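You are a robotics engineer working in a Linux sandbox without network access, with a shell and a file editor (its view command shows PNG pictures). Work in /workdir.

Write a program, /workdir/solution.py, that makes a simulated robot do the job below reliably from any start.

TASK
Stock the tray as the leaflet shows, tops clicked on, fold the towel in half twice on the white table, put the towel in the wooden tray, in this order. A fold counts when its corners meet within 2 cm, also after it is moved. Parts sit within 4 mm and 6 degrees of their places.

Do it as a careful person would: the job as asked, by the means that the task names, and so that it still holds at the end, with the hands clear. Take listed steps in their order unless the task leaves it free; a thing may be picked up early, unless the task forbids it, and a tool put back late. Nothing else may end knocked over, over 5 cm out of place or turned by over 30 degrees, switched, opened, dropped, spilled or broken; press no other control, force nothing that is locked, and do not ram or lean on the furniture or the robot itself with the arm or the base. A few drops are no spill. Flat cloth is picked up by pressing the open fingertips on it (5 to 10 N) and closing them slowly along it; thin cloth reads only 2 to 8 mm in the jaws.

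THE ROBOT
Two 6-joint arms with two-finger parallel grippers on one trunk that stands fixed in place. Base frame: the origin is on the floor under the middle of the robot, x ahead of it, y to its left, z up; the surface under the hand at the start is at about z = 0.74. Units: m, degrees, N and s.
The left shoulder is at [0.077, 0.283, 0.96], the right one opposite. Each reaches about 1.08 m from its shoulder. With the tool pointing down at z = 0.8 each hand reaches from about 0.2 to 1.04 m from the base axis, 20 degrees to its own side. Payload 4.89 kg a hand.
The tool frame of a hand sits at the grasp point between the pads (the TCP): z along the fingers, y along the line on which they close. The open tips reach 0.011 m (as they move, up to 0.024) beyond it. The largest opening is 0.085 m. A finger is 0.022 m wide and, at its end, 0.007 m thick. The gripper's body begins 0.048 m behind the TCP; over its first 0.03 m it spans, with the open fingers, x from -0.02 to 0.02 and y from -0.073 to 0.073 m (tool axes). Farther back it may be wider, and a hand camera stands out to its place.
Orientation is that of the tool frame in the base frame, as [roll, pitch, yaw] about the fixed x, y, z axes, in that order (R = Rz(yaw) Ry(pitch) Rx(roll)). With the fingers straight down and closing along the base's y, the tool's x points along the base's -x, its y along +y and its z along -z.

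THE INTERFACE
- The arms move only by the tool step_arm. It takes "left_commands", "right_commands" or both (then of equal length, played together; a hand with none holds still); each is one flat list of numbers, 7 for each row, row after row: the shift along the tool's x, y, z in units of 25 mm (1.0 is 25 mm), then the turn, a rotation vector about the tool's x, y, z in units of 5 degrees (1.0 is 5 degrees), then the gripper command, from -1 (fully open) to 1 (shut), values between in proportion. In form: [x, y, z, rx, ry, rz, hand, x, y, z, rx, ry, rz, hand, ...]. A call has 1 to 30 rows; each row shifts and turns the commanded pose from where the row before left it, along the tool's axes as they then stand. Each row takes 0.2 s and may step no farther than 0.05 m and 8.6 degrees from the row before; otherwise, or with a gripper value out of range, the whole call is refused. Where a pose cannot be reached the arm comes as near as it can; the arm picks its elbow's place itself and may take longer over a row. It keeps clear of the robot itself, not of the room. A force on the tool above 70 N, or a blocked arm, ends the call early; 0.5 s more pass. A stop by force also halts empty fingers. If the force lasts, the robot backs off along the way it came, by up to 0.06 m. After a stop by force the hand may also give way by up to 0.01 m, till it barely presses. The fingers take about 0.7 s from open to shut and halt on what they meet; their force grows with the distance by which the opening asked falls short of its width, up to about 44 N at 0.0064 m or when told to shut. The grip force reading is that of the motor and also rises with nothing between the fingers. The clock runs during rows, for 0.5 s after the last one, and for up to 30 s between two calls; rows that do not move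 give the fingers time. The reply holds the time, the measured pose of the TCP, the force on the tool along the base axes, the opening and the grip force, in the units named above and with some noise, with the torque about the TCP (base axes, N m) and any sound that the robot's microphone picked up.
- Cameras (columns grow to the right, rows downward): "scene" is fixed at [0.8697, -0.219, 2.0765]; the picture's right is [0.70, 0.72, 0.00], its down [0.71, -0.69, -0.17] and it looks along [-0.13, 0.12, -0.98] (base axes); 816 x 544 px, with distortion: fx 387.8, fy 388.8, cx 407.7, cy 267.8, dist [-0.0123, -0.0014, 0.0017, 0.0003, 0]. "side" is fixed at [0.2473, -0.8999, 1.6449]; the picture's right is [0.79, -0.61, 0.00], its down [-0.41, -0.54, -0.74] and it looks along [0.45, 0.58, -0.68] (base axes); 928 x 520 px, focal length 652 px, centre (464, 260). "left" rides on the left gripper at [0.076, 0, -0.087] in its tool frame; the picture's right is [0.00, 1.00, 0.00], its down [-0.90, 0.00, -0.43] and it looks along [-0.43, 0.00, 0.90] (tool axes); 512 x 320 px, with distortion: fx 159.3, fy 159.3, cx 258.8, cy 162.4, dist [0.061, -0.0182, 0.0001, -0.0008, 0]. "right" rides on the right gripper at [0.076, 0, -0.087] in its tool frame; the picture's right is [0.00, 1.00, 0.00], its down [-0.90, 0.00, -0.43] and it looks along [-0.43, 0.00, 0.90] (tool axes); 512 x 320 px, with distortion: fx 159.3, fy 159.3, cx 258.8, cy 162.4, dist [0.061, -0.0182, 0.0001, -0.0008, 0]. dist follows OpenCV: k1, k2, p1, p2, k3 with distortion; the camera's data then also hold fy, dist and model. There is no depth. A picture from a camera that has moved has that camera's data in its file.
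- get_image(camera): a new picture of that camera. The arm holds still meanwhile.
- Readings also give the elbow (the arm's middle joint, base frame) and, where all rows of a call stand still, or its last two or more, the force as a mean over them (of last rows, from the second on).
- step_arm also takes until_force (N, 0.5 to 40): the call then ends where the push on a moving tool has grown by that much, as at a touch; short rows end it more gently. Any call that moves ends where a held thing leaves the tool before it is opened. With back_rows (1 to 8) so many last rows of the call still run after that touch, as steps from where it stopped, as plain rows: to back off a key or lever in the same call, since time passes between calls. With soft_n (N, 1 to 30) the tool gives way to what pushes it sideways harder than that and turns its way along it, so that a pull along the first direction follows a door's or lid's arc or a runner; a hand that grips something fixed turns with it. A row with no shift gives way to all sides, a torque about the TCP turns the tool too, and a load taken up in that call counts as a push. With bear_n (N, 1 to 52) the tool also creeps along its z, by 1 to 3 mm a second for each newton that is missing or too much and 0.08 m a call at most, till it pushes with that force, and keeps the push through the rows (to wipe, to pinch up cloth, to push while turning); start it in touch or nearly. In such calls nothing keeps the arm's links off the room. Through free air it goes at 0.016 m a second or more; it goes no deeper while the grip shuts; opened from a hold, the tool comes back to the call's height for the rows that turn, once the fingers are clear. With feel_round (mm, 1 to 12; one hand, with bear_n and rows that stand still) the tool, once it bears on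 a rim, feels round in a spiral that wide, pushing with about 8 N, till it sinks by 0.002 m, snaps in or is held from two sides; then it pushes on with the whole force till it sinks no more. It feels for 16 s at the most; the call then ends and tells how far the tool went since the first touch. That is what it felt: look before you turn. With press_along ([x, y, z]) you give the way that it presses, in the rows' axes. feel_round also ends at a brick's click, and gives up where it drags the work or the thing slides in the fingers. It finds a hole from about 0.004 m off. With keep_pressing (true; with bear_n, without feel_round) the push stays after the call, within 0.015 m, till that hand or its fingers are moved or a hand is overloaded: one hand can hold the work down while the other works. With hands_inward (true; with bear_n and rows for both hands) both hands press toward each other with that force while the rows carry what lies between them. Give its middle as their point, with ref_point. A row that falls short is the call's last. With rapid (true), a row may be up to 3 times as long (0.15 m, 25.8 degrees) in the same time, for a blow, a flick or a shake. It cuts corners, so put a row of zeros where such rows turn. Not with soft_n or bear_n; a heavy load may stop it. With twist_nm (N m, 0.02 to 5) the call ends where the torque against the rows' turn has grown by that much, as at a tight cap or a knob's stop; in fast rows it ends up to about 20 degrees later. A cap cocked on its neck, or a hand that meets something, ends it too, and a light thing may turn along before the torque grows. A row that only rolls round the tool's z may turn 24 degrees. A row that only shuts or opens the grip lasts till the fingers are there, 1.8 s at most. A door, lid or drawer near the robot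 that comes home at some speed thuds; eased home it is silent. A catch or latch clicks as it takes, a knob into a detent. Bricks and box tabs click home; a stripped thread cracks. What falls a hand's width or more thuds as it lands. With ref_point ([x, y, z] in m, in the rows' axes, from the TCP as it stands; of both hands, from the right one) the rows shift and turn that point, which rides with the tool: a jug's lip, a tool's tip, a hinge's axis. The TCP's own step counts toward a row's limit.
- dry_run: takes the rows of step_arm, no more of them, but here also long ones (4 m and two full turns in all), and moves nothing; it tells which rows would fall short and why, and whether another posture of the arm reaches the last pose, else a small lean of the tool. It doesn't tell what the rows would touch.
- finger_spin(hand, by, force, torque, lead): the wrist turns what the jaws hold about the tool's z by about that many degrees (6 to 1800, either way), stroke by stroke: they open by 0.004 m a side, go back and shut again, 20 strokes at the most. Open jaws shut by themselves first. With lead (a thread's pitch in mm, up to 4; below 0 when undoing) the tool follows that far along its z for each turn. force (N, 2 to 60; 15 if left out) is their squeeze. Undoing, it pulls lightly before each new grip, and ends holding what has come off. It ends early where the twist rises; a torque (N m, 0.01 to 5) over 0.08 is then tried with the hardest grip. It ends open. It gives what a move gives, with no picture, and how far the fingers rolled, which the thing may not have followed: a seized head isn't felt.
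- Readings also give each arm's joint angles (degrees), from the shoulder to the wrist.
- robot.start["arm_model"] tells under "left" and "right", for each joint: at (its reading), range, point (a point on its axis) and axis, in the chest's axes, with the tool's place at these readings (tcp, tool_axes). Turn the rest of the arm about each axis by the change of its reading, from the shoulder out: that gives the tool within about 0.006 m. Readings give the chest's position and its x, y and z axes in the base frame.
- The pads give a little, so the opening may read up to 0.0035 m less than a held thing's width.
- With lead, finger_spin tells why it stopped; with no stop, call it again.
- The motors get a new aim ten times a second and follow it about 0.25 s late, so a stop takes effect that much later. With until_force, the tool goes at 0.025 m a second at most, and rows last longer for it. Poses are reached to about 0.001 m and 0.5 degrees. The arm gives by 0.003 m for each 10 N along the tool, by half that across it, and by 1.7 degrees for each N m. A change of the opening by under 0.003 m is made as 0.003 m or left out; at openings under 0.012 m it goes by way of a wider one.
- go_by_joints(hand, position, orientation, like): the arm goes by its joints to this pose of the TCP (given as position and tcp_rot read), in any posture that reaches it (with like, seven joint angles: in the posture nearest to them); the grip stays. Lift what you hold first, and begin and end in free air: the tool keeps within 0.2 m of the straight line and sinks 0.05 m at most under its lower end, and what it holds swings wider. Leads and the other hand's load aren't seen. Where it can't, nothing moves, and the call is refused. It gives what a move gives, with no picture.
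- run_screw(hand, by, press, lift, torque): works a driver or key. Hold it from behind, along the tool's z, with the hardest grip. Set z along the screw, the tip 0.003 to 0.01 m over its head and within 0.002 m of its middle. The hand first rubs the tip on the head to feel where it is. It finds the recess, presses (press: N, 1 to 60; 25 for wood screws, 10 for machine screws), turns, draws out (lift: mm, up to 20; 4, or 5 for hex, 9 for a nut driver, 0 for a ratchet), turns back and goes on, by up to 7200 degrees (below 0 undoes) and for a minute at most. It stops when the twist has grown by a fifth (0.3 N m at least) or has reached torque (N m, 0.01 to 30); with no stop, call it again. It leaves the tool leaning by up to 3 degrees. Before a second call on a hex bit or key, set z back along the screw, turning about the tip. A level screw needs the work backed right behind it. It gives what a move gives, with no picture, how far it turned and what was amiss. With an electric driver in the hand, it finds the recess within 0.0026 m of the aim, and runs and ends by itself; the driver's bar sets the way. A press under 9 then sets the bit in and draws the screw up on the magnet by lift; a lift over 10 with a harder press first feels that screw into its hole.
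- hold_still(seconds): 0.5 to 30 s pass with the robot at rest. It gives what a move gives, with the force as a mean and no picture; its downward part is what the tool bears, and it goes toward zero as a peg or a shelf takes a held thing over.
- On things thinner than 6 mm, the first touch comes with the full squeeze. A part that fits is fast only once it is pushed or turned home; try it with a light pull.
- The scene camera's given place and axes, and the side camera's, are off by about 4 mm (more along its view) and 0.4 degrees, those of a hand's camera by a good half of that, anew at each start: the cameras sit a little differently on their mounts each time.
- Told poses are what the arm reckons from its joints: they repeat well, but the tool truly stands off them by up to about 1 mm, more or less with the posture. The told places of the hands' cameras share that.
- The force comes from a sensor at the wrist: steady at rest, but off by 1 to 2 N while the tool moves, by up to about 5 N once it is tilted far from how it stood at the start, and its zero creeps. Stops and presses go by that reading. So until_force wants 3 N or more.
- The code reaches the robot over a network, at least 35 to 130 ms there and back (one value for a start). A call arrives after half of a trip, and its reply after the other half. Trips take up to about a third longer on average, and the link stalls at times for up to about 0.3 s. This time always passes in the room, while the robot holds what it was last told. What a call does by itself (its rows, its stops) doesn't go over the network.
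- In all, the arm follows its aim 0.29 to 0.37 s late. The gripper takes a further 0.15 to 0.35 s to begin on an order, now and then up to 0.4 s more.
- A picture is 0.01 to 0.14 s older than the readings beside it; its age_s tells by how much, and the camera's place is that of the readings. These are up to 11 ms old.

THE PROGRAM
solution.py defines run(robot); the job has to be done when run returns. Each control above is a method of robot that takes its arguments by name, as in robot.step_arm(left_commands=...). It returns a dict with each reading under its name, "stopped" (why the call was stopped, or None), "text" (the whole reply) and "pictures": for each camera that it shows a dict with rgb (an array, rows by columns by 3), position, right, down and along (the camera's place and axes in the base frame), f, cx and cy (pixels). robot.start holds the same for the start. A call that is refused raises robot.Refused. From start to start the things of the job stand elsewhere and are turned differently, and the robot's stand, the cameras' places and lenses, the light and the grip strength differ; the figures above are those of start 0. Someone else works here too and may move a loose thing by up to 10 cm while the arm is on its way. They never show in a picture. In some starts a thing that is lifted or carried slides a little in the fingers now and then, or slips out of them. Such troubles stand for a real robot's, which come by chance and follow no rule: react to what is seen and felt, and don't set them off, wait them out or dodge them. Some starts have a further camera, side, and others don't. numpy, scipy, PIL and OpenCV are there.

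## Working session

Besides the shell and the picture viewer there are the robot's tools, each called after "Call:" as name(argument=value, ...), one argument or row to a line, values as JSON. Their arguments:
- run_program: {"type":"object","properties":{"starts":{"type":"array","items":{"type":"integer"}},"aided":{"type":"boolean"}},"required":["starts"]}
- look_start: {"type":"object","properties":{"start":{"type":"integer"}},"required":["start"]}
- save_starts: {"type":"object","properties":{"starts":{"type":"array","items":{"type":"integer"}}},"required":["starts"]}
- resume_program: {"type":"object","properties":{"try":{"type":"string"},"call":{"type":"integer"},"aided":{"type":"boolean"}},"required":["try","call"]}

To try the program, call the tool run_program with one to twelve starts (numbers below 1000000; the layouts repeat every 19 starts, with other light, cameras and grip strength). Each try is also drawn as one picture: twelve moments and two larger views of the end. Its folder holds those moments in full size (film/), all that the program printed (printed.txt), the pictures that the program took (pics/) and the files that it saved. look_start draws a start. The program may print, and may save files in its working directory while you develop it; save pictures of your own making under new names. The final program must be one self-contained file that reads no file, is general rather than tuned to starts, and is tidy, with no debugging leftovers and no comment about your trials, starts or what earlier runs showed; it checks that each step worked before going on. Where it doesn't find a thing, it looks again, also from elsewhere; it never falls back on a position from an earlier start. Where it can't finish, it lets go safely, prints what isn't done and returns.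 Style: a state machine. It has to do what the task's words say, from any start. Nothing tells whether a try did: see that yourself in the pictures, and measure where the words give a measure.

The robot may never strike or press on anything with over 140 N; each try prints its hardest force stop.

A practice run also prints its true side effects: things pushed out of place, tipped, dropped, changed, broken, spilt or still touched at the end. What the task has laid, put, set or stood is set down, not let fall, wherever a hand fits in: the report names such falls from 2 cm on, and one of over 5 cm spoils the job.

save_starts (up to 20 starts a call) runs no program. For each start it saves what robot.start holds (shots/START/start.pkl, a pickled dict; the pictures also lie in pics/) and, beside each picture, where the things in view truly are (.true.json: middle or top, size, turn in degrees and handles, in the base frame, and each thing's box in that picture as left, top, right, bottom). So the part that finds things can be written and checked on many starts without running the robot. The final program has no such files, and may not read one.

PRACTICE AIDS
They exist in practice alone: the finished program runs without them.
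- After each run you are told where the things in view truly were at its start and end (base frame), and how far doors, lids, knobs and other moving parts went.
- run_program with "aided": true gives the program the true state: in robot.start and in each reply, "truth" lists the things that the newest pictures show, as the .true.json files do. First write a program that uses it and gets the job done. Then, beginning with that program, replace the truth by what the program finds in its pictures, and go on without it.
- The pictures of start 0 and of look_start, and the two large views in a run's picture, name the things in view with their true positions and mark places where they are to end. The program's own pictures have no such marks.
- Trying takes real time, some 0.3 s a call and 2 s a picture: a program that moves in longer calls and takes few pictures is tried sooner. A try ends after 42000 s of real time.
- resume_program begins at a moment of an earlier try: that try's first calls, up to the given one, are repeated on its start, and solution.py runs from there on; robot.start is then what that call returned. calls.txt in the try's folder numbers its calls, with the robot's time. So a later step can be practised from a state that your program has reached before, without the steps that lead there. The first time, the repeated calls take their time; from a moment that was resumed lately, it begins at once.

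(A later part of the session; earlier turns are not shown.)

```bash
cd /workdir && cat dev/src/i_towel.py
```

```text
# ---------------------------------------------------------------- folding the towel

SIZES = [(LONG, SHORT), (SHORT, LONG / 2), (SHORT / 2, LONG / 2)]      # ahead and across, by the number of folds
MEET, FLAW = 0.014, 400
CREEP = (0.002, -0.006)     # how far held corners come forward as they are let go, by the number of folds
ROUNDS = 5      # reaches for a corner of the hanging towel, before it is laid down and taken anew


class Folder(Stocker):
    """The states that spread the towel, fold it and put it in the tray."""

    def __init__(self, robot):
        super().__init__(robot)
        self.holder, self.rounds, self.turns, self.folds = "left", 0, 0, 0
        self.corners, self.under, self.laid, self.points, self.neat = {}, {}, {}, {}, False

    def axis(self, z):
        return at([max(self.spot(0.14)[0], 0.73), self.spot(0, 0.06)[1]], z)

    def waiting(self, hand):
        return reaching(hand, self.axis(1.15), 0, 0.17)

    def stocked(self):
        self.room.towel = np.zeros((0, 4))
        return self.gather

    def gather(self):
        self.holder, self.rounds = self.pinch_up(), 0
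        return self.hang

    def regroup(self):
        """Begins the spreading anew, from where a hand still holds the towel unless that may be by several layers."""
        holders = [hand for hand in HANDS if self.holds(hand)]
        if len(holders) > 1:
            self.rig.grip(holders.pop(), 0.04)
        self.both(self.lifted(HANDS, 0.95), pace=0.5)
        if holders and (self.folds or self.rounds > ROUNDS):
            self.travel(**{OTHER[holders[0]]: PARKED[OTHER[holders[0]]]})
            self.lay_heap(holders.pop(), self.spot(0.2, 0.04))
        self.holder, self.rounds, self.folds = (*holders, "left")[0], 0, 0
        return self.hang if holders else self.gather

    def hang(self):
        """Lets the towel hang from one hand, with the other ready before it."""
        holder, taker = self.holder, OTHER[self.holder]
        up = {hand: within(hand, pose) for hand, pose in self.lifted(HANDS, 1.1).items()}
        self.both(up, {holder: leaning(holder, self.axis(HANG_Z[holder])), taker: self.waiting(taker)}, openings={taker: OPEN}, pace=0.6, rest=3)
        if not self.holds(holder):
            raise Trouble("the towel fell from the jaws")
        return self.take_tip

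    def swings(self, hand, end):
        """The ways from which the hand can come at the end of the hanging towel."""
        able, holding = [], whole_arm(OTHER[hand], self.rig.pose(OTHER[hand]))
        for swing in range(-40, 31, 10):
            poses = [reaching(hand, end + rise * UP, swing, back, pitch) for rise, back, pitch in ((0.03, 0.13, 77), (-0.04, 0.11, 90), (0, 0, 90))]
            if self.room.clearance(hand, poses, hand_spheres(OPEN)) > 0.04 and min(between(whole_arm(hand, pose), holding) for pose in poses) > 0.05:
                able.append(swing)
        if not able:
            self.rounds = ROUNDS + 1
            raise Trouble("the end of the hanging towel is out of reach")
        return able

    def take_tip(self):
        """The free hand rises round the lowest end of the hanging towel, which is a corner, and takes it."""
        rig, holder, taker = self.rig, self.holder, OTHER[self.holder]
        top, views = self.tip(holder), []
        self.rounds += 1
        if self.rounds > ROUNDS or not self.holds(holder):
            raise Trouble("no corner of the towel could be taken")
        end, _ = lowest_end([self.view(taker)], top)
        end = at(top, 1.27 if end is None else max(end[2], 1.0))
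        able = self.swings(taker, end)
        swings = able[-1], able[len(able) // 2], able[0]
        for swing in swings:
            rig.go(taker, reaching(taker, end + 0.03 * UP, swing, 0.13), rest=2)
            views.append(self.view(taker))
        end, widths = lowest_end(views, top)
        if end is not None and apart(end, top) < 0.12:
            swing = min(self.swings(taker, end), key=lambda swing: abs(swing - swings[np.argmin(widths)]))
            rig.go(taker, reaching(taker, end - 0.04 * UP, swing, 0.11, 90), reaching(taker, end - 0.04 * UP, swing, 0.004, 90), pace=0.7)
            rig.go(taker, reaching(taker, end + 0.018 * UP, swing, 0.004, 90), pace=0.25, rest=1)
            rig.play({taker: [rig.pose(taker)] * 6}, {taker: [0.06, 0.04, 0.02, 0, 0, 0]})
            if self.holds(taker):
                return self.lay_diagonal if top[2] - end[2] > 0.41 else self.swap
            rig.grip(taker, OPEN)
            rig.go(taker, reaching(taker, end - 0.03 * UP, swing, 0.11, 90), pace=0.7)
        yaw = azimuth(holder, top) + (0, 65, -65)[self.rounds % 3]
        self.both({holder: leaning(holder, self.axis(HANG_Z[holder]), yaw), taker: self.waiting(taker)}, pace=0.6, rest=4)
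        return self.take_tip

    def swap(self):
        """The hand that held the towel leaves it to the other one."""
        holder, taker = self.holder, OTHER[self.holder]
        self.carry({hand: tipped(self.axis(1.16 if hand == holder else 1.26) + 0.09 * SIDE[hand] * LEFT,
                                 tool(-25 * SIDE[hand], 45)) for hand in HANDS}, pace=0.6)
        self.rig.grip(holder, OPEN)
        self.holder = taker
        return self.hang

    def lay_diagonal(self):
        """Stretches the towel between two opposite corners and lays it down, the other two trailing."""
        self.grips, self.lag, self.skew = TIP_GRIPS, {}, 0.0
        self.lines = {hand: self.spot(0, 0.06 + 0.19 * SIDE[hand])[1] for hand in HANDS}
        self.carry(self.stage(0.1, 0.4, 90), pace=0.5, rest=1)
        if self.stretch(np.hypot(LONG, SHORT)) < 0.425:
            return self.swap
        self.lines = {hand: y - 0.02 * SIDE[hand] for hand, y in self.lines.items()}
        self.drape(0.24, 0.09)
        return self.take_flap

    def take_flap(self):
        """One hand lets go and takes the trailing corner that shares a short edge with the other hand's."""
        rig, middle = self.rig, (self.tip("left") + self.tip("right")) / 2
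        outward = {hand: 180 - 12 * SIDE[hand] for hand in HANDS}
        cloths = {hand: Cloth(self.view(hand), at(middle + [-0.14, 0.12 * SIDE[hand], 0], TABLE_Z + 0.002), 0.12) for hand in HANDS}
        tips = {hand: cloth.extreme(outward[hand]) for hand, cloth in cloths.items() if cloth.there or not cloths[OTHER[hand]].there}
        side = min(tips, key=lambda hand: tips[hand][0])
        hand, inward = OTHER[side], -heading(outward[side])
        self.carry(self.stage(0.29, 0.03, 90), pace=0.3)
        rig.grip(hand, 0.04, rows=2)
        for opening in (0.038, 0.05):
            cloth = self.cloths({hand: tips[side] - 0.03 * SIDE[side] * LEFT}, 0.1)[hand]
            corner = cloth.corner(outward[side])
            point = (corner.point + 0.008 * inward if corner.neat else cloth.extreme(outward[side])) + 0.71 * opening * inward
            if self.pinch(hand, point, 78 * SIDE[side], opening, 0.015):
                self.holder = side
                return self.spread
        raise Trouble("the towel's third corner did not come up in the jaws")

    def spread(self):
        """Lays the towel out from the two corners of a short edge. The hand that has its corner by the very tip lags behind,
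        and is turned another way if the side under it comes to lie tucked in."""
        side, self.lag, self.turns = SIDE[self.holder], {self.holder: 0.06}, 0
        for yaw, tucked in ((-50, 0.015), (70, 0.015), (10, 0.04), (-110, 0.04)):
            self.grips = {**TIP_GRIPS, self.holder: upright_grip(yaw * side, -12 * side)}
            self.lines = {hand: self.spot(0, 0.08 * SIDE[hand] + 0.035 * side)[1] for hand in HANDS}
            self.carry(self.lifted(HANDS, 0.92), self.stage(0.1, LONG + 0.09, 90), pace=0.5, rest=1)
            if not 0.16 < self.stretch(SHORT + 0.03) < SHORT + 0.015:
                raise Trouble("the hands do not hold a short edge of the towel")
            self.drape(LONG + 0.01, 0.03)
            self.draw_back()
            if apart(*(Cloth(self.view(hand), p).corner(OUTWARD[hand]).point for hand, p in self.near_places().items())) > SHORT - tucked:
                return self.leave_flat
        raise Trouble("the towel's side stays tucked in")

    def draw_back(self):
        """Draws up what still hangs over the table's edge, then holds the towel's end over its near half."""
        half = SIZES[self.folds][0] / 2 - 0.015
        rises = [(0.255, 0.07)] if self.folds else [(0.3, 0.08), (0.31, 0.245), (0.31, 0.19)]
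        self.carry(*(self.stage(*place, 90, foot=0.04 + half) for place in rises + [(0.04 + 0.75 * half, 0.8 * half)]), pace=0.35, rest=2)

    def leave_flat(self):
        """Lays the held end down, pointing away, so that the near end can be taken."""
        self.carry(self.stage(0.2, 0.075, 90), self.stage(0.27, 0.012, 102), pace=0.35)
        self.let_slide([0.025, 0, 0.025])
        return self.take_edge

    def near_places(self):
        """Where the towel's near corners should lie."""
        return {hand: self.spot(0.03, SIZES[self.folds][1] / 2 * SIDE[hand], 0.001 + 0.003 * self.folds) for hand in HANDS}

    def near_corners(self, cloths):
        """The towel's near corners, and whether the edge between them lies flat."""
        corners = {hand: (cloth.stacked if self.folds else cloth.corner)(OUTWARD[hand]) for hand, cloth in cloths.items()}
        gap = apart(corners["left"].point, corners["right"].point)
        neat = all(corner.neat for corner in corners.values()) and abs(gap - SIZES[self.folds][1]) < (0.02 if self.folds else 0.012)
        if self.folds == 1 and not neat or not SIZES[self.folds][1] - 0.04 < gap < SHORT + 0.04:
            raise Trouble("the towel's near edge does not lie as it should")
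        return corners, neat

    def take_edge(self):
        """Brings the near edge over the table's edge and takes its corners by their faces."""
        self.corners, self.neat = self.near_corners(self.cloths(self.near_places()))
        self.turns += 1
        if self.turns > 3:
            raise Trouble("the towel does not come to lie flat")
        points = {hand: corner.point for hand, corner in self.corners.items()}
        gap, overhang = apart(*points.values()), 0.019 if self.folds else 0.016

        def find(cloth, hand):
            if not self.folds and not self.corners[hand].neat:
                return cloth.extreme(180 - 30 * SIDE[hand])
            seen = cloth.outline(OUTWARD[hand])
            return seen if self.folds else min(seen + 0.003 * AHEAD, cloth.flattened(OUTWARD[hand], seen, self.corners[hand].pattern), key=lambda p: p[0])

        self.points = self.bring_out(points, {hand: self.spot(-overhang, gap / 2 * SIDE[hand], p[2] - TABLE_Z) for hand, p in points.items()}, find)
        if self.scoop({hand: p[1] - 0.022 * SIDE[hand] for hand, p in self.points.items()}):
            return self.stow if self.folds == 2 else self.lay_out
        self.let_slide(-0.04 * AHEAD)
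        return self.take_edge

    def lay_out(self):
        """Turns the towel over, which draws its other end flat."""
        long, wide = SIZES[self.folds]
        self.carry(self.stage(0.0, 0.1, 70), self.stage(0.02, 0.25, 90), self.stage(0.0, long + 0.04, 90), pace=0.5)
        self.stretch(wide)
        self.drape(long - 0.02, 0.012)
        if self.neat:
            return self.fold_over
        self.draw_back()
        return self.leave_flat

    def fold_over(self):
        """The held corners are brought back onto the near ones."""
        half, places = SIZES[self.folds][0] / 2 - 0.015, self.near_places()
        held = {hand: Cloth(self.view(hand), at(self.tip(hand), places[hand][2])).beyond(SIDE[hand], self.tip(hand), self.corners[hand].pattern[::-1])
                for hand in HANDS}
        depth, across = np.mean(list(held.values()), axis=0)
        self.lag = {hand: held[hand][0] - depth for hand in HANDS}
        self.skew = np.degrees(2 * self.lag["right"] / (self.lines["left"] - self.lines["right"]))
        self.draw_back()
        self.under, neat = self.near_corners({hand: Cloth(self.view(hand), places[hand]) for hand in HANDS})
        if not neat:
            return self.leave_flat
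        left, right = (self.under[hand].point for hand in HANDS)
        ahead, self.skew = (left[0] + right[0]) / 2 - self.spot(0)[0], bearing(left - right) - 90
        aside = (left[1] + right[1]) / 2 + (DRAPED - ahead) * np.radians(self.skew) - across - np.mean(list(self.lines.values()))
        self.lines = {hand: y + aside for hand, y in self.lines.items()}
        self.carry(*(self.stage(ahead + depth + CREEP[self.folds] + more, height, dip, foot=ahead + half)
                     for more, height, dip in ((0.54 * half, 0.75 * half, 75), (0.15 * half, 0.42 * half, 60), (0, 0.014 + 0.003 * self.folds, self.dip))),
                   pace=0.3, rest=1)
        self.let_slide(-0.045 * AHEAD)
        return self.check_fold

    def check_fold(self):
        """The corners that were laid have to lie flat and on those under them."""
        for hand, cloth in self.cloths({hand: corner.point + 0.003 * UP for hand, corner in self.under.items()}).items():
            self.laid[hand] = cloth.uppermost(OUTWARD[hand], cloth.outline(OUTWARD[hand]), self.corners[hand].pattern)
        if any(apart(corner.point, self.under[hand].point) > MEET or corner.flaw > FLAW for hand, corner in self.laid.items()):
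            raise Trouble("the corners of the fold do not meet")
        self.folds, self.turns = self.folds + 1, 0
        return self.turn_round if self.folds == 1 else self.take_edge

    def turn_round(self):
        """Turns the once folded towel a quarter round on the table, under the fingertips of both hands."""
        left, right = (self.laid[hand].point for hand in HANDS)
        skew = bearing(left - right) - 90
        middle = (left + right) / 2 + LONG / 4 * heading(skew)
        self.press_on({hand: middle + SIDE[hand] * turn(UP, skew) @ [-0.07, 0.107, 0] for hand in HANDS}, 45)
        poses, shift, stages = {hand: self.rig.pose(hand) for hand in HANDS}, at(self.spot(0.18) - middle, 0), []
        for share in np.linspace(0, 1, 13)[1:]:
            T = turn(UP, -share * (90 + skew))
            stages.append({hand: (middle + shift * min(2.5 * share, 1) + T @ (p - middle), T @ R) for hand, (p, R) in poses.items()})
        self.both(*stages, pace=0.4, bear_n=4, rest=1)
        return self.take_edge

    def stow(self):
        """Carries the towel to the tray and lays it in, its folded edge first, then draws it straight."""
        goal, hang, floor = self.room.hollow(), SHORT / 2 - 0.02, TRAY_FLOOR - TABLE_Z
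        far = goal[0] - self.spot(0)[0] + HOLLOW[0] / 2 - 0.012
        self.carry(self.stage(0.02, 0.09, 60), self.stage(far - 0.05, 0.19, 75), pace=0.4)
        self.lines = {hand: y + goal[1] - np.mean([p[1] for p in self.points.values()]) for hand, y in self.lines.items()}
        self.carry(self.stage(far - 0.05, 0.19, 75), self.stage(far, 0.17, 75), pace=0.4, rest=3)
        self.carry(*(self.stage(far - (hang + 0.01) * np.cos(a), floor + 0.014 + (hang - 0.014) * np.sin(a), 64 + 11 * np.sin(a))
                     for a in np.radians([90, 70, 50, 25, 0])), pace=0.25, rest=1)
        self.let_slide([-0.032, 0, 0.003])
        return self.check_tray

    def check_tray(self):
        """The towel has to lie in the tray's compartment, no larger than it was folded, its uppermost corners on the others."""
        self.both(self.lifted(HANDS, 0.9), pace=0.6)
        self.rig.go("left", PARKED["left"])
        cloth = self.cloths({"right": self.room.hollow() + [-0.04, 0, 0.008]})["right"]
        corners = {hand: cloth.outline(OUTWARD[hand]) for hand in HANDS}
        size = np.diff(np.percentile(cloth.points, [0.2, 99.8], axis=0), axis=0)[0]
        if np.percentile(self.room.in_hollow(cloth.points @ np.eye(2, 3)), 0.2) < -0.006 or np.abs(size - SIZES[2]).max() > 0.03:
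            raise Trouble("the towel does not lie folded in the tray")
        if any(apart(cloth.uppermost(OUTWARD[hand], p, self.laid[hand].pattern).point, p) > MEET + 0.004 for hand, p in corners.items()):
            raise Trouble("the towel's corners have come apart in the tray")
        return self.finish

    def finish(self):
        self.travel(OPEN, **PARKED)
```

```bash
cd /workdir && cat dev/src/a_geometry.py dev/src/e_worker.py dev/src/z_main.py
```

```text
import copy
import re
from collections import Counter
from dataclasses import dataclass
from itertools import product

import cv2
import numpy as np
from scipy.ndimage import gaussian_filter1d
from scipy.optimize import least_squares
from scipy.sparse import coo_matrix, csgraph
from scipy.spatial import cKDTree
from scipy.spatial.transform import Rotation, Slerp

HANDS = ("left", "right")
SIDE = {"left": 1.0, "right": -1.0}
OTHER = {"left": "right", "right": "left"}
AHEAD, LEFT, UP = np.eye(3)
OPEN = 0.085
CAMERA = np.array([0.076, 0.0, -0.087])
CAMERA_AXES = np.array([[0.0, 1.0, 0.0], [-0.902, 0.0, -0.431], [-0.431, 0.0, 0.902]])
MOUNT_SPREAD = np.array([0.003, 0.003, 0.006, 0.005, 0.005, 0.005])

TABLE, TABLE_Z = np.array([0.70, 1.20]), 0.74
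TRAY, TRAY_TOP, TRAY_FLOOR = np.array([0.28, 0.284]), 0.766, 0.746
WELLS = np.array([[0.102, 0.066 * k, 0.0] for k in (1.5, 0.5, -0.5, -1.5)])
HOLLOW, HOLLOW_MIDDLE = np.array([0.198, 0.27]), np.array([-0.034, 0.0, 0.0])
HOLDER = np.array([0.10, 0.044])


class Trouble(Exception):
    """A step did not turn out as it should."""


# ---------------------------------------------------------------- geometry

def unit(v):
    v = np.asarray(v, float)
    return v / (np.linalg.norm(v, axis=-1, keepdims=True) + 1e-12)


def heading(deg):
    return np.array([np.cos(np.radians(deg)), np.sin(np.radians(deg)), 0.0])


def bearing(v):
    return np.degrees(np.arctan2(v[1], v[0]))


def turn(axis, deg):
    return Rotation.from_rotvec(unit(axis) * np.radians(deg)).as_matrix()


def tool(yaw=0.0, pitch=0.0):
    """Fingers down and closing along y, swung forward by pitch, then turned by yaw."""
    return turn(UP, yaw) @ turn([0, 1, 0], -pitch) @ np.diag([-1.0, 1.0, -1.0])


def at(xy, z):
    return np.array([xy[0], xy[1], z], float)


def apart(a, b):
    """The level distance between two points."""
    return float(np.hypot(a[0] - b[0], a[1] - b[1]))


def raised(pose, by):
    return pose[0] + by * UP, pose[1]


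def angle_between(a, b):
    return np.degrees(np.arccos(np.clip((np.sum(a * b) - 1) / 2, -1, 1)))


def frame(axis):
    """A rotation whose z is the given axis."""
    z = unit(axis)
    x = unit(np.cross([0, 1, 0] if abs(z[1]) < 0.9 else [1, 0, 0], z))
    return np.c_[x, np.cross(z, x), z]


def circle(count):
    a = np.linspace(0, 2 * np.pi, count, endpoint=False)
    return np.c_[np.cos(a), np.sin(a), 0 * a]


def square(reach, step):
    a = np.arange(-reach, reach + step / 2, step)
    return np.stack(np.meshgrid(a, a, [0.0]), -1).reshape(-1, 3)


def ramp(value, low, high):
    return np.clip((value - low) / (high - low), 0, 1)


def effort(a, b):
    """The number of full-speed rows between two poses."""
    return max(np.linalg.norm(b[0] - a[0]) / 0.048, angle_between(a[1], b[1]) / 8.3)


def length(poses):
    return sum(effort(a, b) for a, b in zip(poses, poses[1:]))


def sweep(poses, count):
    """count poses, evenly spaced in effort, from just after the first pose to the last."""
    marks = np.cumsum([0.0] + [effort(a, b) + 1e-6 for a, b in zip(poses, poses[1:])])
    ts = np.minimum(np.linspace(0, marks[-1], count + 1)[1:], marks[-1])
    places = np.array([np.interp(ts, marks, column) for column in np.array([p for p, _ in poses]).T]).T
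    return list(zip(places, Slerp(marks, Rotation.from_matrix([R for _, R in poses]))(ts).as_matrix()))


# ---------------------------------------------------------------- the arms

def azimuth(hand, p):
    """The direction in which the arm lies when its hand hangs over p."""
    d = np.array(p[:2]) - [0.06, 0.42 * SIDE[hand]]
    return bearing(d) + SIDE[hand] * np.degrees(np.arcsin(0.134 / max(np.linalg.norm(d), 0.2)))


def posture(hand, pose, bend=16, fold=148):
    """The wrist's roll and the places of the elbow and the wrist joints; None if the pose is out of easy reach."""
    (p, R), side = pose, SIDE[hand]
    base, flange = np.array([0.06, 0.42 * side, 0.96]), p - 0.242 * R[:, 2]
    out = heading(azimuth(hand, flange))
    across = np.array([-out[1], out[0], 0.0])
    if apart(flange, base) < 0.2 or abs(R[:, 2] @ across) > 0.95:
        return None
    link = unit(np.cross(R[:, 2], across))
    wrist = flange - 0.1 * link
    x, z = (wrist - base) @ out, wrist[2] - base[2]
    elbow = np.arccos(np.clip((x * x + z * z - 0.425 ** 2 - 0.392 ** 2) / (2 * 0.425 * 0.392), -1, 1))
    shoulder = np.arctan2(x, z) - np.arctan2(0.392 * np.sin(elbow), 0.425 + 0.392 * np.cos(elbow))
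    nod = np.degrees(shoulder + elbow + np.arctan2(link[2], link @ out))
    roll = np.degrees(np.arctan2(R[:, 1] @ link, -R[:, 0] @ link))
    if not (bend < np.degrees(elbow) < fold and shoulder > -0.6 and -50 < nod < 255 and abs(roll) < 173 - bend / 2):
        return None
    return roll, np.array([base + 0.425 * (np.sin(shoulder) * out + np.cos(shoulder) * UP),
                           wrist + 0.127 * side * across, wrist, flange])


def leaning(hand, p, yaw=None):
    """The pose at p with the fingers down, or leaning outward just enough to be reached."""
    out = azimuth(hand, p)
    for lean in range(0, 91, 3):
        pose = np.array(p, float), turn(heading(out - 90), lean) @ tool(out if yaw is None else yaw)
        if posture(hand, pose, 26):
            break
    return pose


def within(hand, pose):
    """The pose, drawn in or pushed out just enough to be reached."""
    out = heading(azimuth(hand, pose[0]))
    shifted = [(pose[0] + d * out, pose[1]) for d in sorted(np.arange(-20, 11) / 100, key=abs)]
    return next((pose for pose in shifted if posture(hand, pose, 14)), pose)


def tip_reach(opening):
    """How far the fingertips stand beyond the tool's origin."""
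    return 0.025 - 0.014 * (opening / OPEN) ** 2.4


def hand_spheres(opening):
    """The fingers (first 18), the gripper's body, its camera and the wrist, as x, y, z, radius in tool axes."""
    tip, half = tip_reach(opening), opening / 2
    finger = [(x, half + 0.004, tip - d, 0.0045) for x in (-0.0075, 0, 0.0075) for d in (0.0045, 0.012)]
    finger += [(x, half + 0.006, tip - 0.022, 0.007) for x in (-0.005, 0.005)] + [(0, half + 0.009, tip - 0.035, 0.011)]
    knuckle = [(0, half + 0.014, tip - 0.049, 0.014), (0, 0.032 + 0.5 * half, -0.052, 0.02), (0, 0.045, -0.075, 0.022)]
    body = [(0, 0, -0.068, 0.021), (0, 0, -0.105, 0.042), (0, 0, -0.15, 0.045), (0, 0, -0.2, 0.05),
            (0.082, 0, -0.098, 0.028), (0.05, 0, -0.12, 0.015), (-0.048, 0, -0.13, 0.022)]
    return np.array([(x, s * y, z, r) for x, y, z, r in finger + knuckle for s in (-1, 1)] + body)


def carried(spheres, pose):
    return np.c_[spheres[:, :3] @ pose[1].T + pose[0], spheres[:, 3]]


def arm_spheres(hand, pose):
    """The forearm and the wrist; none if the pose is out of reach."""
    arm = posture(hand, pose, 0)
    joints = np.vstack([np.linspace(*arm[1][:2], 6), arm[1][2:]]) if arm else np.zeros((0, 3))
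    return np.c_[joints, np.full(len(joints), 0.062)]


def whole_arm(hand, pose):
    return np.vstack([arm_spheres(hand, pose), carried(hand_spheres(OPEN)[18:], pose)])


def between(a, b):
    """The least gap between two sets of spheres."""
    return (np.linalg.norm(a[:, None, :3] - b[:, :3], axis=-1) - a[:, 3:] - b[:, 3]).min(initial=1.0)


class Rig:
    """Moves the hands through poses given in the base frame."""

    def __init__(self, robot):
        self.robot, self.reply = robot, robot.start
        self.opening = {hand: OPEN if self.width(hand) > 0.08 else 0.0 for hand in HANDS}
        self.clicks = 0

    def pose(self, hand):
        R = Rotation.from_euler("xyz", self.reply[hand + "_tcp_rot"], degrees=True).as_matrix()
        return np.array(self.reply[hand + "_position"], float), R

    def width(self, hand):
        return self.reply[hand + "_width"]

    def listen(self, reply):
        self.clicks += bool(re.search("heard.*(click|snap)", reply["text"]))
        return reply

    def rows(self, hand, path, widths):
        return [[*R0.T @ (p - p0) / 0.025, *Rotation.from_matrix(R0.T @ R).as_rotvec(degrees=True) / 5, np.clip(1 - 2 * w / OPEN, -1, 1)]
                for (p0, R0), (p, R), w in zip([self.pose(hand)] + path, path, widths)]

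    def reaches(self, stages):
        """Whether both open hands can go through these stages, each a pose for either hand."""
        rows = {hand: self.rows(hand, [stage[hand] for stage in stages], [OPEN] * len(stages)) for hand in HANDS}
        return "fall short" not in self.robot.dry_run(**{hand + "_commands": np.ravel(r).tolist() for hand, r in rows.items()})["text"]

    def play(self, paths, openings=None, **options):
        """Runs one pose a row for each hand in paths. Returns why it was stopped, or None."""
        widths = {hand: np.broadcast_to((openings or {}).get(hand, self.opening[hand]), len(path)) for hand, path in paths.items()}
        rows = {hand: self.rows(hand, path, widths[hand]) for hand, path in paths.items()}
        for k in range(0, max(map(len, rows.values())), 30):
            commands = {hand + "_commands": np.ravel(r[k:k + 30]).tolist() for hand, r in rows.items()}
            self.reply = self.listen(self.robot.step_arm(**commands, **options))
            self.opening.update({hand: float(w[:k + 30][-1]) for hand, w in widths.items()})
            if self.reply["stopped"] or "out of reach" in self.reply["text"]:
                return self.reply["stopped"] or "out of reach"
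        return None

    def move(self, goals, pace=1.0, openings=None, rest=0, **options):
        """goals: for each hand the poses to pass through. pace: the share of the top speed."""
        ways = {hand: [self.pose(hand)] + list(poses) for hand, poses in goals.items()}
        count = int(max(map(length, ways.values())) / pace) + 1
        return self.play({hand: sweep(way, count) + way[-1:] * rest for hand, way in ways.items()}, openings, **options)

    def go(self, hand, *poses, opening=None, **options):
        return self.move({hand: poses}, openings=None if opening is None else {hand: opening}, **options)

    def shift(self, hand, by, **options):
        p, R = self.pose(hand)
        return self.go(hand, (p + by, R), **options)

    def settle(self, hands, rows=3):
        return self.play({hand: [self.pose(hand)] * rows for hand in hands})

    def grip(self, hand, opening, rows=1, **options):
        widths = np.linspace(min(self.width(hand), OPEN), opening, rows + 1)[1:]
        return self.play({hand: [self.pose(hand)] * rows}, {hand: widths}, **options)

    def press(self, hand, force, seconds, **options):
        """Bears straight down with this force."""
        pose = self.pose(hand)
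        return self.play({hand: [pose] * round(seconds / 0.2)}, bear_n=force, press_along=(-pose[1][2]).tolist(), **options)

    def picture(self, camera):
        return self.listen(self.robot.get_image(camera=camera))["pictures"][camera]


# ---------------------------------------------------------------- looking, going, taking and setting down

ORIGIN = np.zeros(3), np.eye(3)


class Worker:
    def __init__(self, robot):
        self.rig, self.room = Rig(robot), None
        self.mount = {camera: np.zeros(6) for camera in ("left", "right", "scene", "side")}
        self.held, self.taken = dict.fromkeys(HANDS), {}
        self.fallen, self.strayed, self.missed = set(), Counter(), []

    def view(self, camera):
        view = View(self.rig.picture(camera), self.mount[camera])
        for hand in HANDS:
            pose, spheres = self.rig.pose(hand), hand_spheres(min(self.rig.width(hand), OPEN))
            view.hide(carried(spheres[:-5] if hand == camera else spheres, pose) + [0, 0, 0, 0.002])
            if hand != camera:
                view.hide(arm_spheres(hand, pose) + [0, 0, 0, 0.008])
        return view

    def bulk(self, hand, opening=0.0):
        """The spheres of a hand with what it holds, or with all the room between its fingers, in tool axes."""
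        width = min(max(self.rig.width(hand), opening), OPEN)
        inner = [self.held[hand].spheres()] if self.held[hand] else [hand_spheres(share * width)[:18] for share in (0, 0.33, 0.66)]
        return np.vstack([hand_spheres(width)] + inner)

    def way(self, hand, goal, opening=0.0):
        plan = self.room.low_way if self.held[hand] else self.room.way
        return plan(hand, self.rig.pose(hand), goal, self.bulk(hand, opening))

    def travel(self, opening=None, **goals):
        """Takes the named hands to their poses over whatever is in the way; an idle hand makes room first."""
        ways = {hand: self.way(hand, goal, opening or 0.0) for hand, goal in goals.items()}
        for hand, way in ways.items():
            idle, there = OTHER[hand], whole_arm(OTHER[hand], self.rig.pose(OTHER[hand]))
            if idle not in goals and goals[hand] is not PARKED[hand] and effort(self.rig.pose(idle), PARKED[idle]) > 0.5 \
                    and min(between(whole_arm(hand, pose), there) for pose in sweep(way, 12)) < 0.1:
                self.travel(**{idle: PARKED[idle]})
        openings = {}
        for hand in ways if opening is not None else ():
            if opening > self.rig.opening[hand] and ways[hand][0][0][2] > self.rig.pose(hand)[0][2] + 0.01:
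                self.rig.go(hand, ways[hand].pop(0))
            openings[hand] = opening
        self.follow(ways, openings)

    def follow(self, ways, openings):
        def short():
            return max(np.linalg.norm(self.rig.pose(hand)[0] - way[-1][0]) for hand, way in ways.items())

        stopped = self.rig.move(ways, 0.45 if any(self.held[hand] for hand in ways) else 1.0, openings, rest=1)
        if not stopped and short() > 0.002:
            stopped = self.rig.settle(ways)
        if stopped or short() > 0.012:
            raise Trouble(f"a hand did not get where it should ({stopped})")

    def safe(self, hand, p, R=None):
        """The pose at p, raised till it is well clear of everything."""
        for rise in np.arange(0, 0.2, 0.02):
            pose = leaning(hand, p + rise * UP, 0) if R is None else (p + rise * UP, R)
            if self.room.clearance(hand, [pose], hand_spheres(OPEN)) > 0.025:
                return pose
        return PARKED[hand]

    def examine(self, hand, part, like, opening=OPEN):
        """Looks at a part from close above and corrects its pose. Returns whether it is there."""
        room, misses = self.room, 0
        for _ in range(4):
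            point = part.point(part.kind.telling) if part.upright or part.name == "pourer" else part.middle()
            distance = 0.17 if part.lying and part.name != "pourer" else 0.125
            self.travel(opening, **{hand: room.lookout(hand, point, like, opening, distance + 0.02 * misses)})
            view = room.bare(self.view(hand)) if part.name in self.fallen else self.view(hand)
            if part.name == "pourer":
                chart = Chart(point - 0.045, point + 0.045, 0.001)
                plug = chart.peaks(likeness("pourer", chart, view)[0] * chart.near(point, 0.025))[0][1]
                seen = fit_part([view], "pourer", resting("pourer", room.ground(plug)), 0.0048)
            else:
                seen = fit_part([view], part.name, resting(part.name, room.ground(point), part.name in self.fallen), 0.02)
            if seen.score < part.kind.sure:
                if misses:
                    return False
                like, misses = turn(UP, -50 * SIDE[hand]) @ like, 1
                continue
            off = apart(seen.foot, part.foot)
            part.foot, part.axes, part.score = seen.foot, seen.axes, seen.score
            if off < (0.005 if part.name in self.fallen else 0.015):
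                break
        return True

    def check_others(self, hand, target):
        """The other loose parts have to be where they were, for a load is carried low between them."""
        views = [self.view(hand), self.view("scene")]
        for part in self.room.loose:
            seeing = [view for view, reach in zip(views, (0.35, np.inf))
                      if apart(view.position, part.foot) < reach and view.sees(part.middle() + 0.025 * circle(6)).all()]
            scores = [best_pose([view], part.name, [(part.foot, part.axes)], square(0.008, 0.002)).score for view in seeing]
            if part is not target and self.strayed[part.name] < 2 and max(scores, default=1) < part.kind.sure - 0.17:
                self.strayed[part.name] += 1
                raise Trouble(f"the {part.name} has been moved")

    def has(self, hand):
        """Whether the hand still holds its part."""
        return self.held[hand] is not None and self.rig.width(hand) > self.taken[hand].width / 2

    def lower(self, hand, pose):
        """Goes down to a pose, slowly at the end, till something bears. Returns how far above the pose that was."""
        if not self.rig.go(hand, raised(pose, 0.004), pace=0.1, until_force=5):
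            self.rig.go(hand, raised(pose, -0.009), pace=0.03, until_force=4)
        return self.rig.pose(hand)[0][2] - pose[0][2]

    def shut_on(self, hand, part, grasp):
        """Shuts the jaws on a part and notes how it sits in them."""
        self.rig.grip(hand, 0.0)
        if not grasp.width - 0.0055 < self.rig.width(hand) < grasp.width + 0.003:
            self.missed.append(part.middle())
            self.rig.grip(hand, grasp.opening)
            raise Trouble(f"the {part.name} is not in the jaws")
        held = part.moved(self.rig.pose(hand), ORIGIN)
        self.held[hand] = Part(part.name, held.foot * [1, 0, 1], frame(held.axes[:, 2] * [1, 0, 1]))
        self.taken[hand] = grasp

    def take(self, hand, part, grasp):
        self.travel(grasp.opening, **{hand: raised(grasp.pose, part.posts()[:, 3].max() + 0.04 - grasp.pose[0][2])})
        if self.rig.go(hand, grasp.pose, pace=0.1, until_force=6, rest=1):
            self.rig.shift(hand, 0.05 * UP)
            raise Trouble(f"the fingers met something on the way to the {part.name}")
        self.shut_on(hand, part, grasp)
        self.room.loose.remove(part)
        self.rig.shift(hand, 0.01 * UP, pace=0.15)

    def let_go(self, hand):
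        """Opens the hand a little and draws it back along its fingers, till they are clear of the part."""
        depth = tip_reach(0) + 0.012 - self.held[hand].spheres()[:, 2].min()
        self.rig.grip(hand, self.rig.width(hand) + 0.016, rows=3)
        self.held[hand] = None
        self.rig.shift(hand, -depth * self.rig.pose(hand)[1][:, 2], pace=0.4)


# ---------------------------------------------------------------- the whole job

PATIENCE = 14       # troubles borne in the stocking, and as many again with the towel


class Job(Folder):
    def run(self):
        state, troubles, rounds = self.overview, Counter(), Counter()
        while state:
            try:
                rounds[state.__name__] += 1
                if rounds[state.__name__] > {"uncover": 4, "make_room": 8}.get(state.__name__, 80):
                    raise Trouble(f"{state.__name__} does not help")
                state = state()
            except (Trouble, self.rig.robot.Refused) as trouble:
                print(trouble)
                troubles[bool(self.steps)] += 1
                if troubles[bool(self.steps)] > PATIENCE:
                    return self.give_up()
                state = self.regroup if not self.steps else self.overview if state in (self.overview, self.calibrate) else self.recover

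    def give_up(self):
        """Lets go safely and tells what is not done."""
        undone = [f"the {name} for well {well + 1}" for name, well in self.steps] + ["a fold of the towel"] * (2 - self.folds)
        print("Not done: " + ", ".join(undone + ["the towel in the tray"]))
        for hand in HANDS if self.room else ():
            try:
                if self.has(hand):
                    self.set_down(hand)
                elif self.holds(hand):
                    self.lay_heap(hand, self.spot(0.2))
                self.travel(OPEN, **{hand: PARKED[hand]})
            except (Trouble, self.rig.robot.Refused) as trouble:
                print(trouble)


def run(robot):
    Job(robot).run()
```

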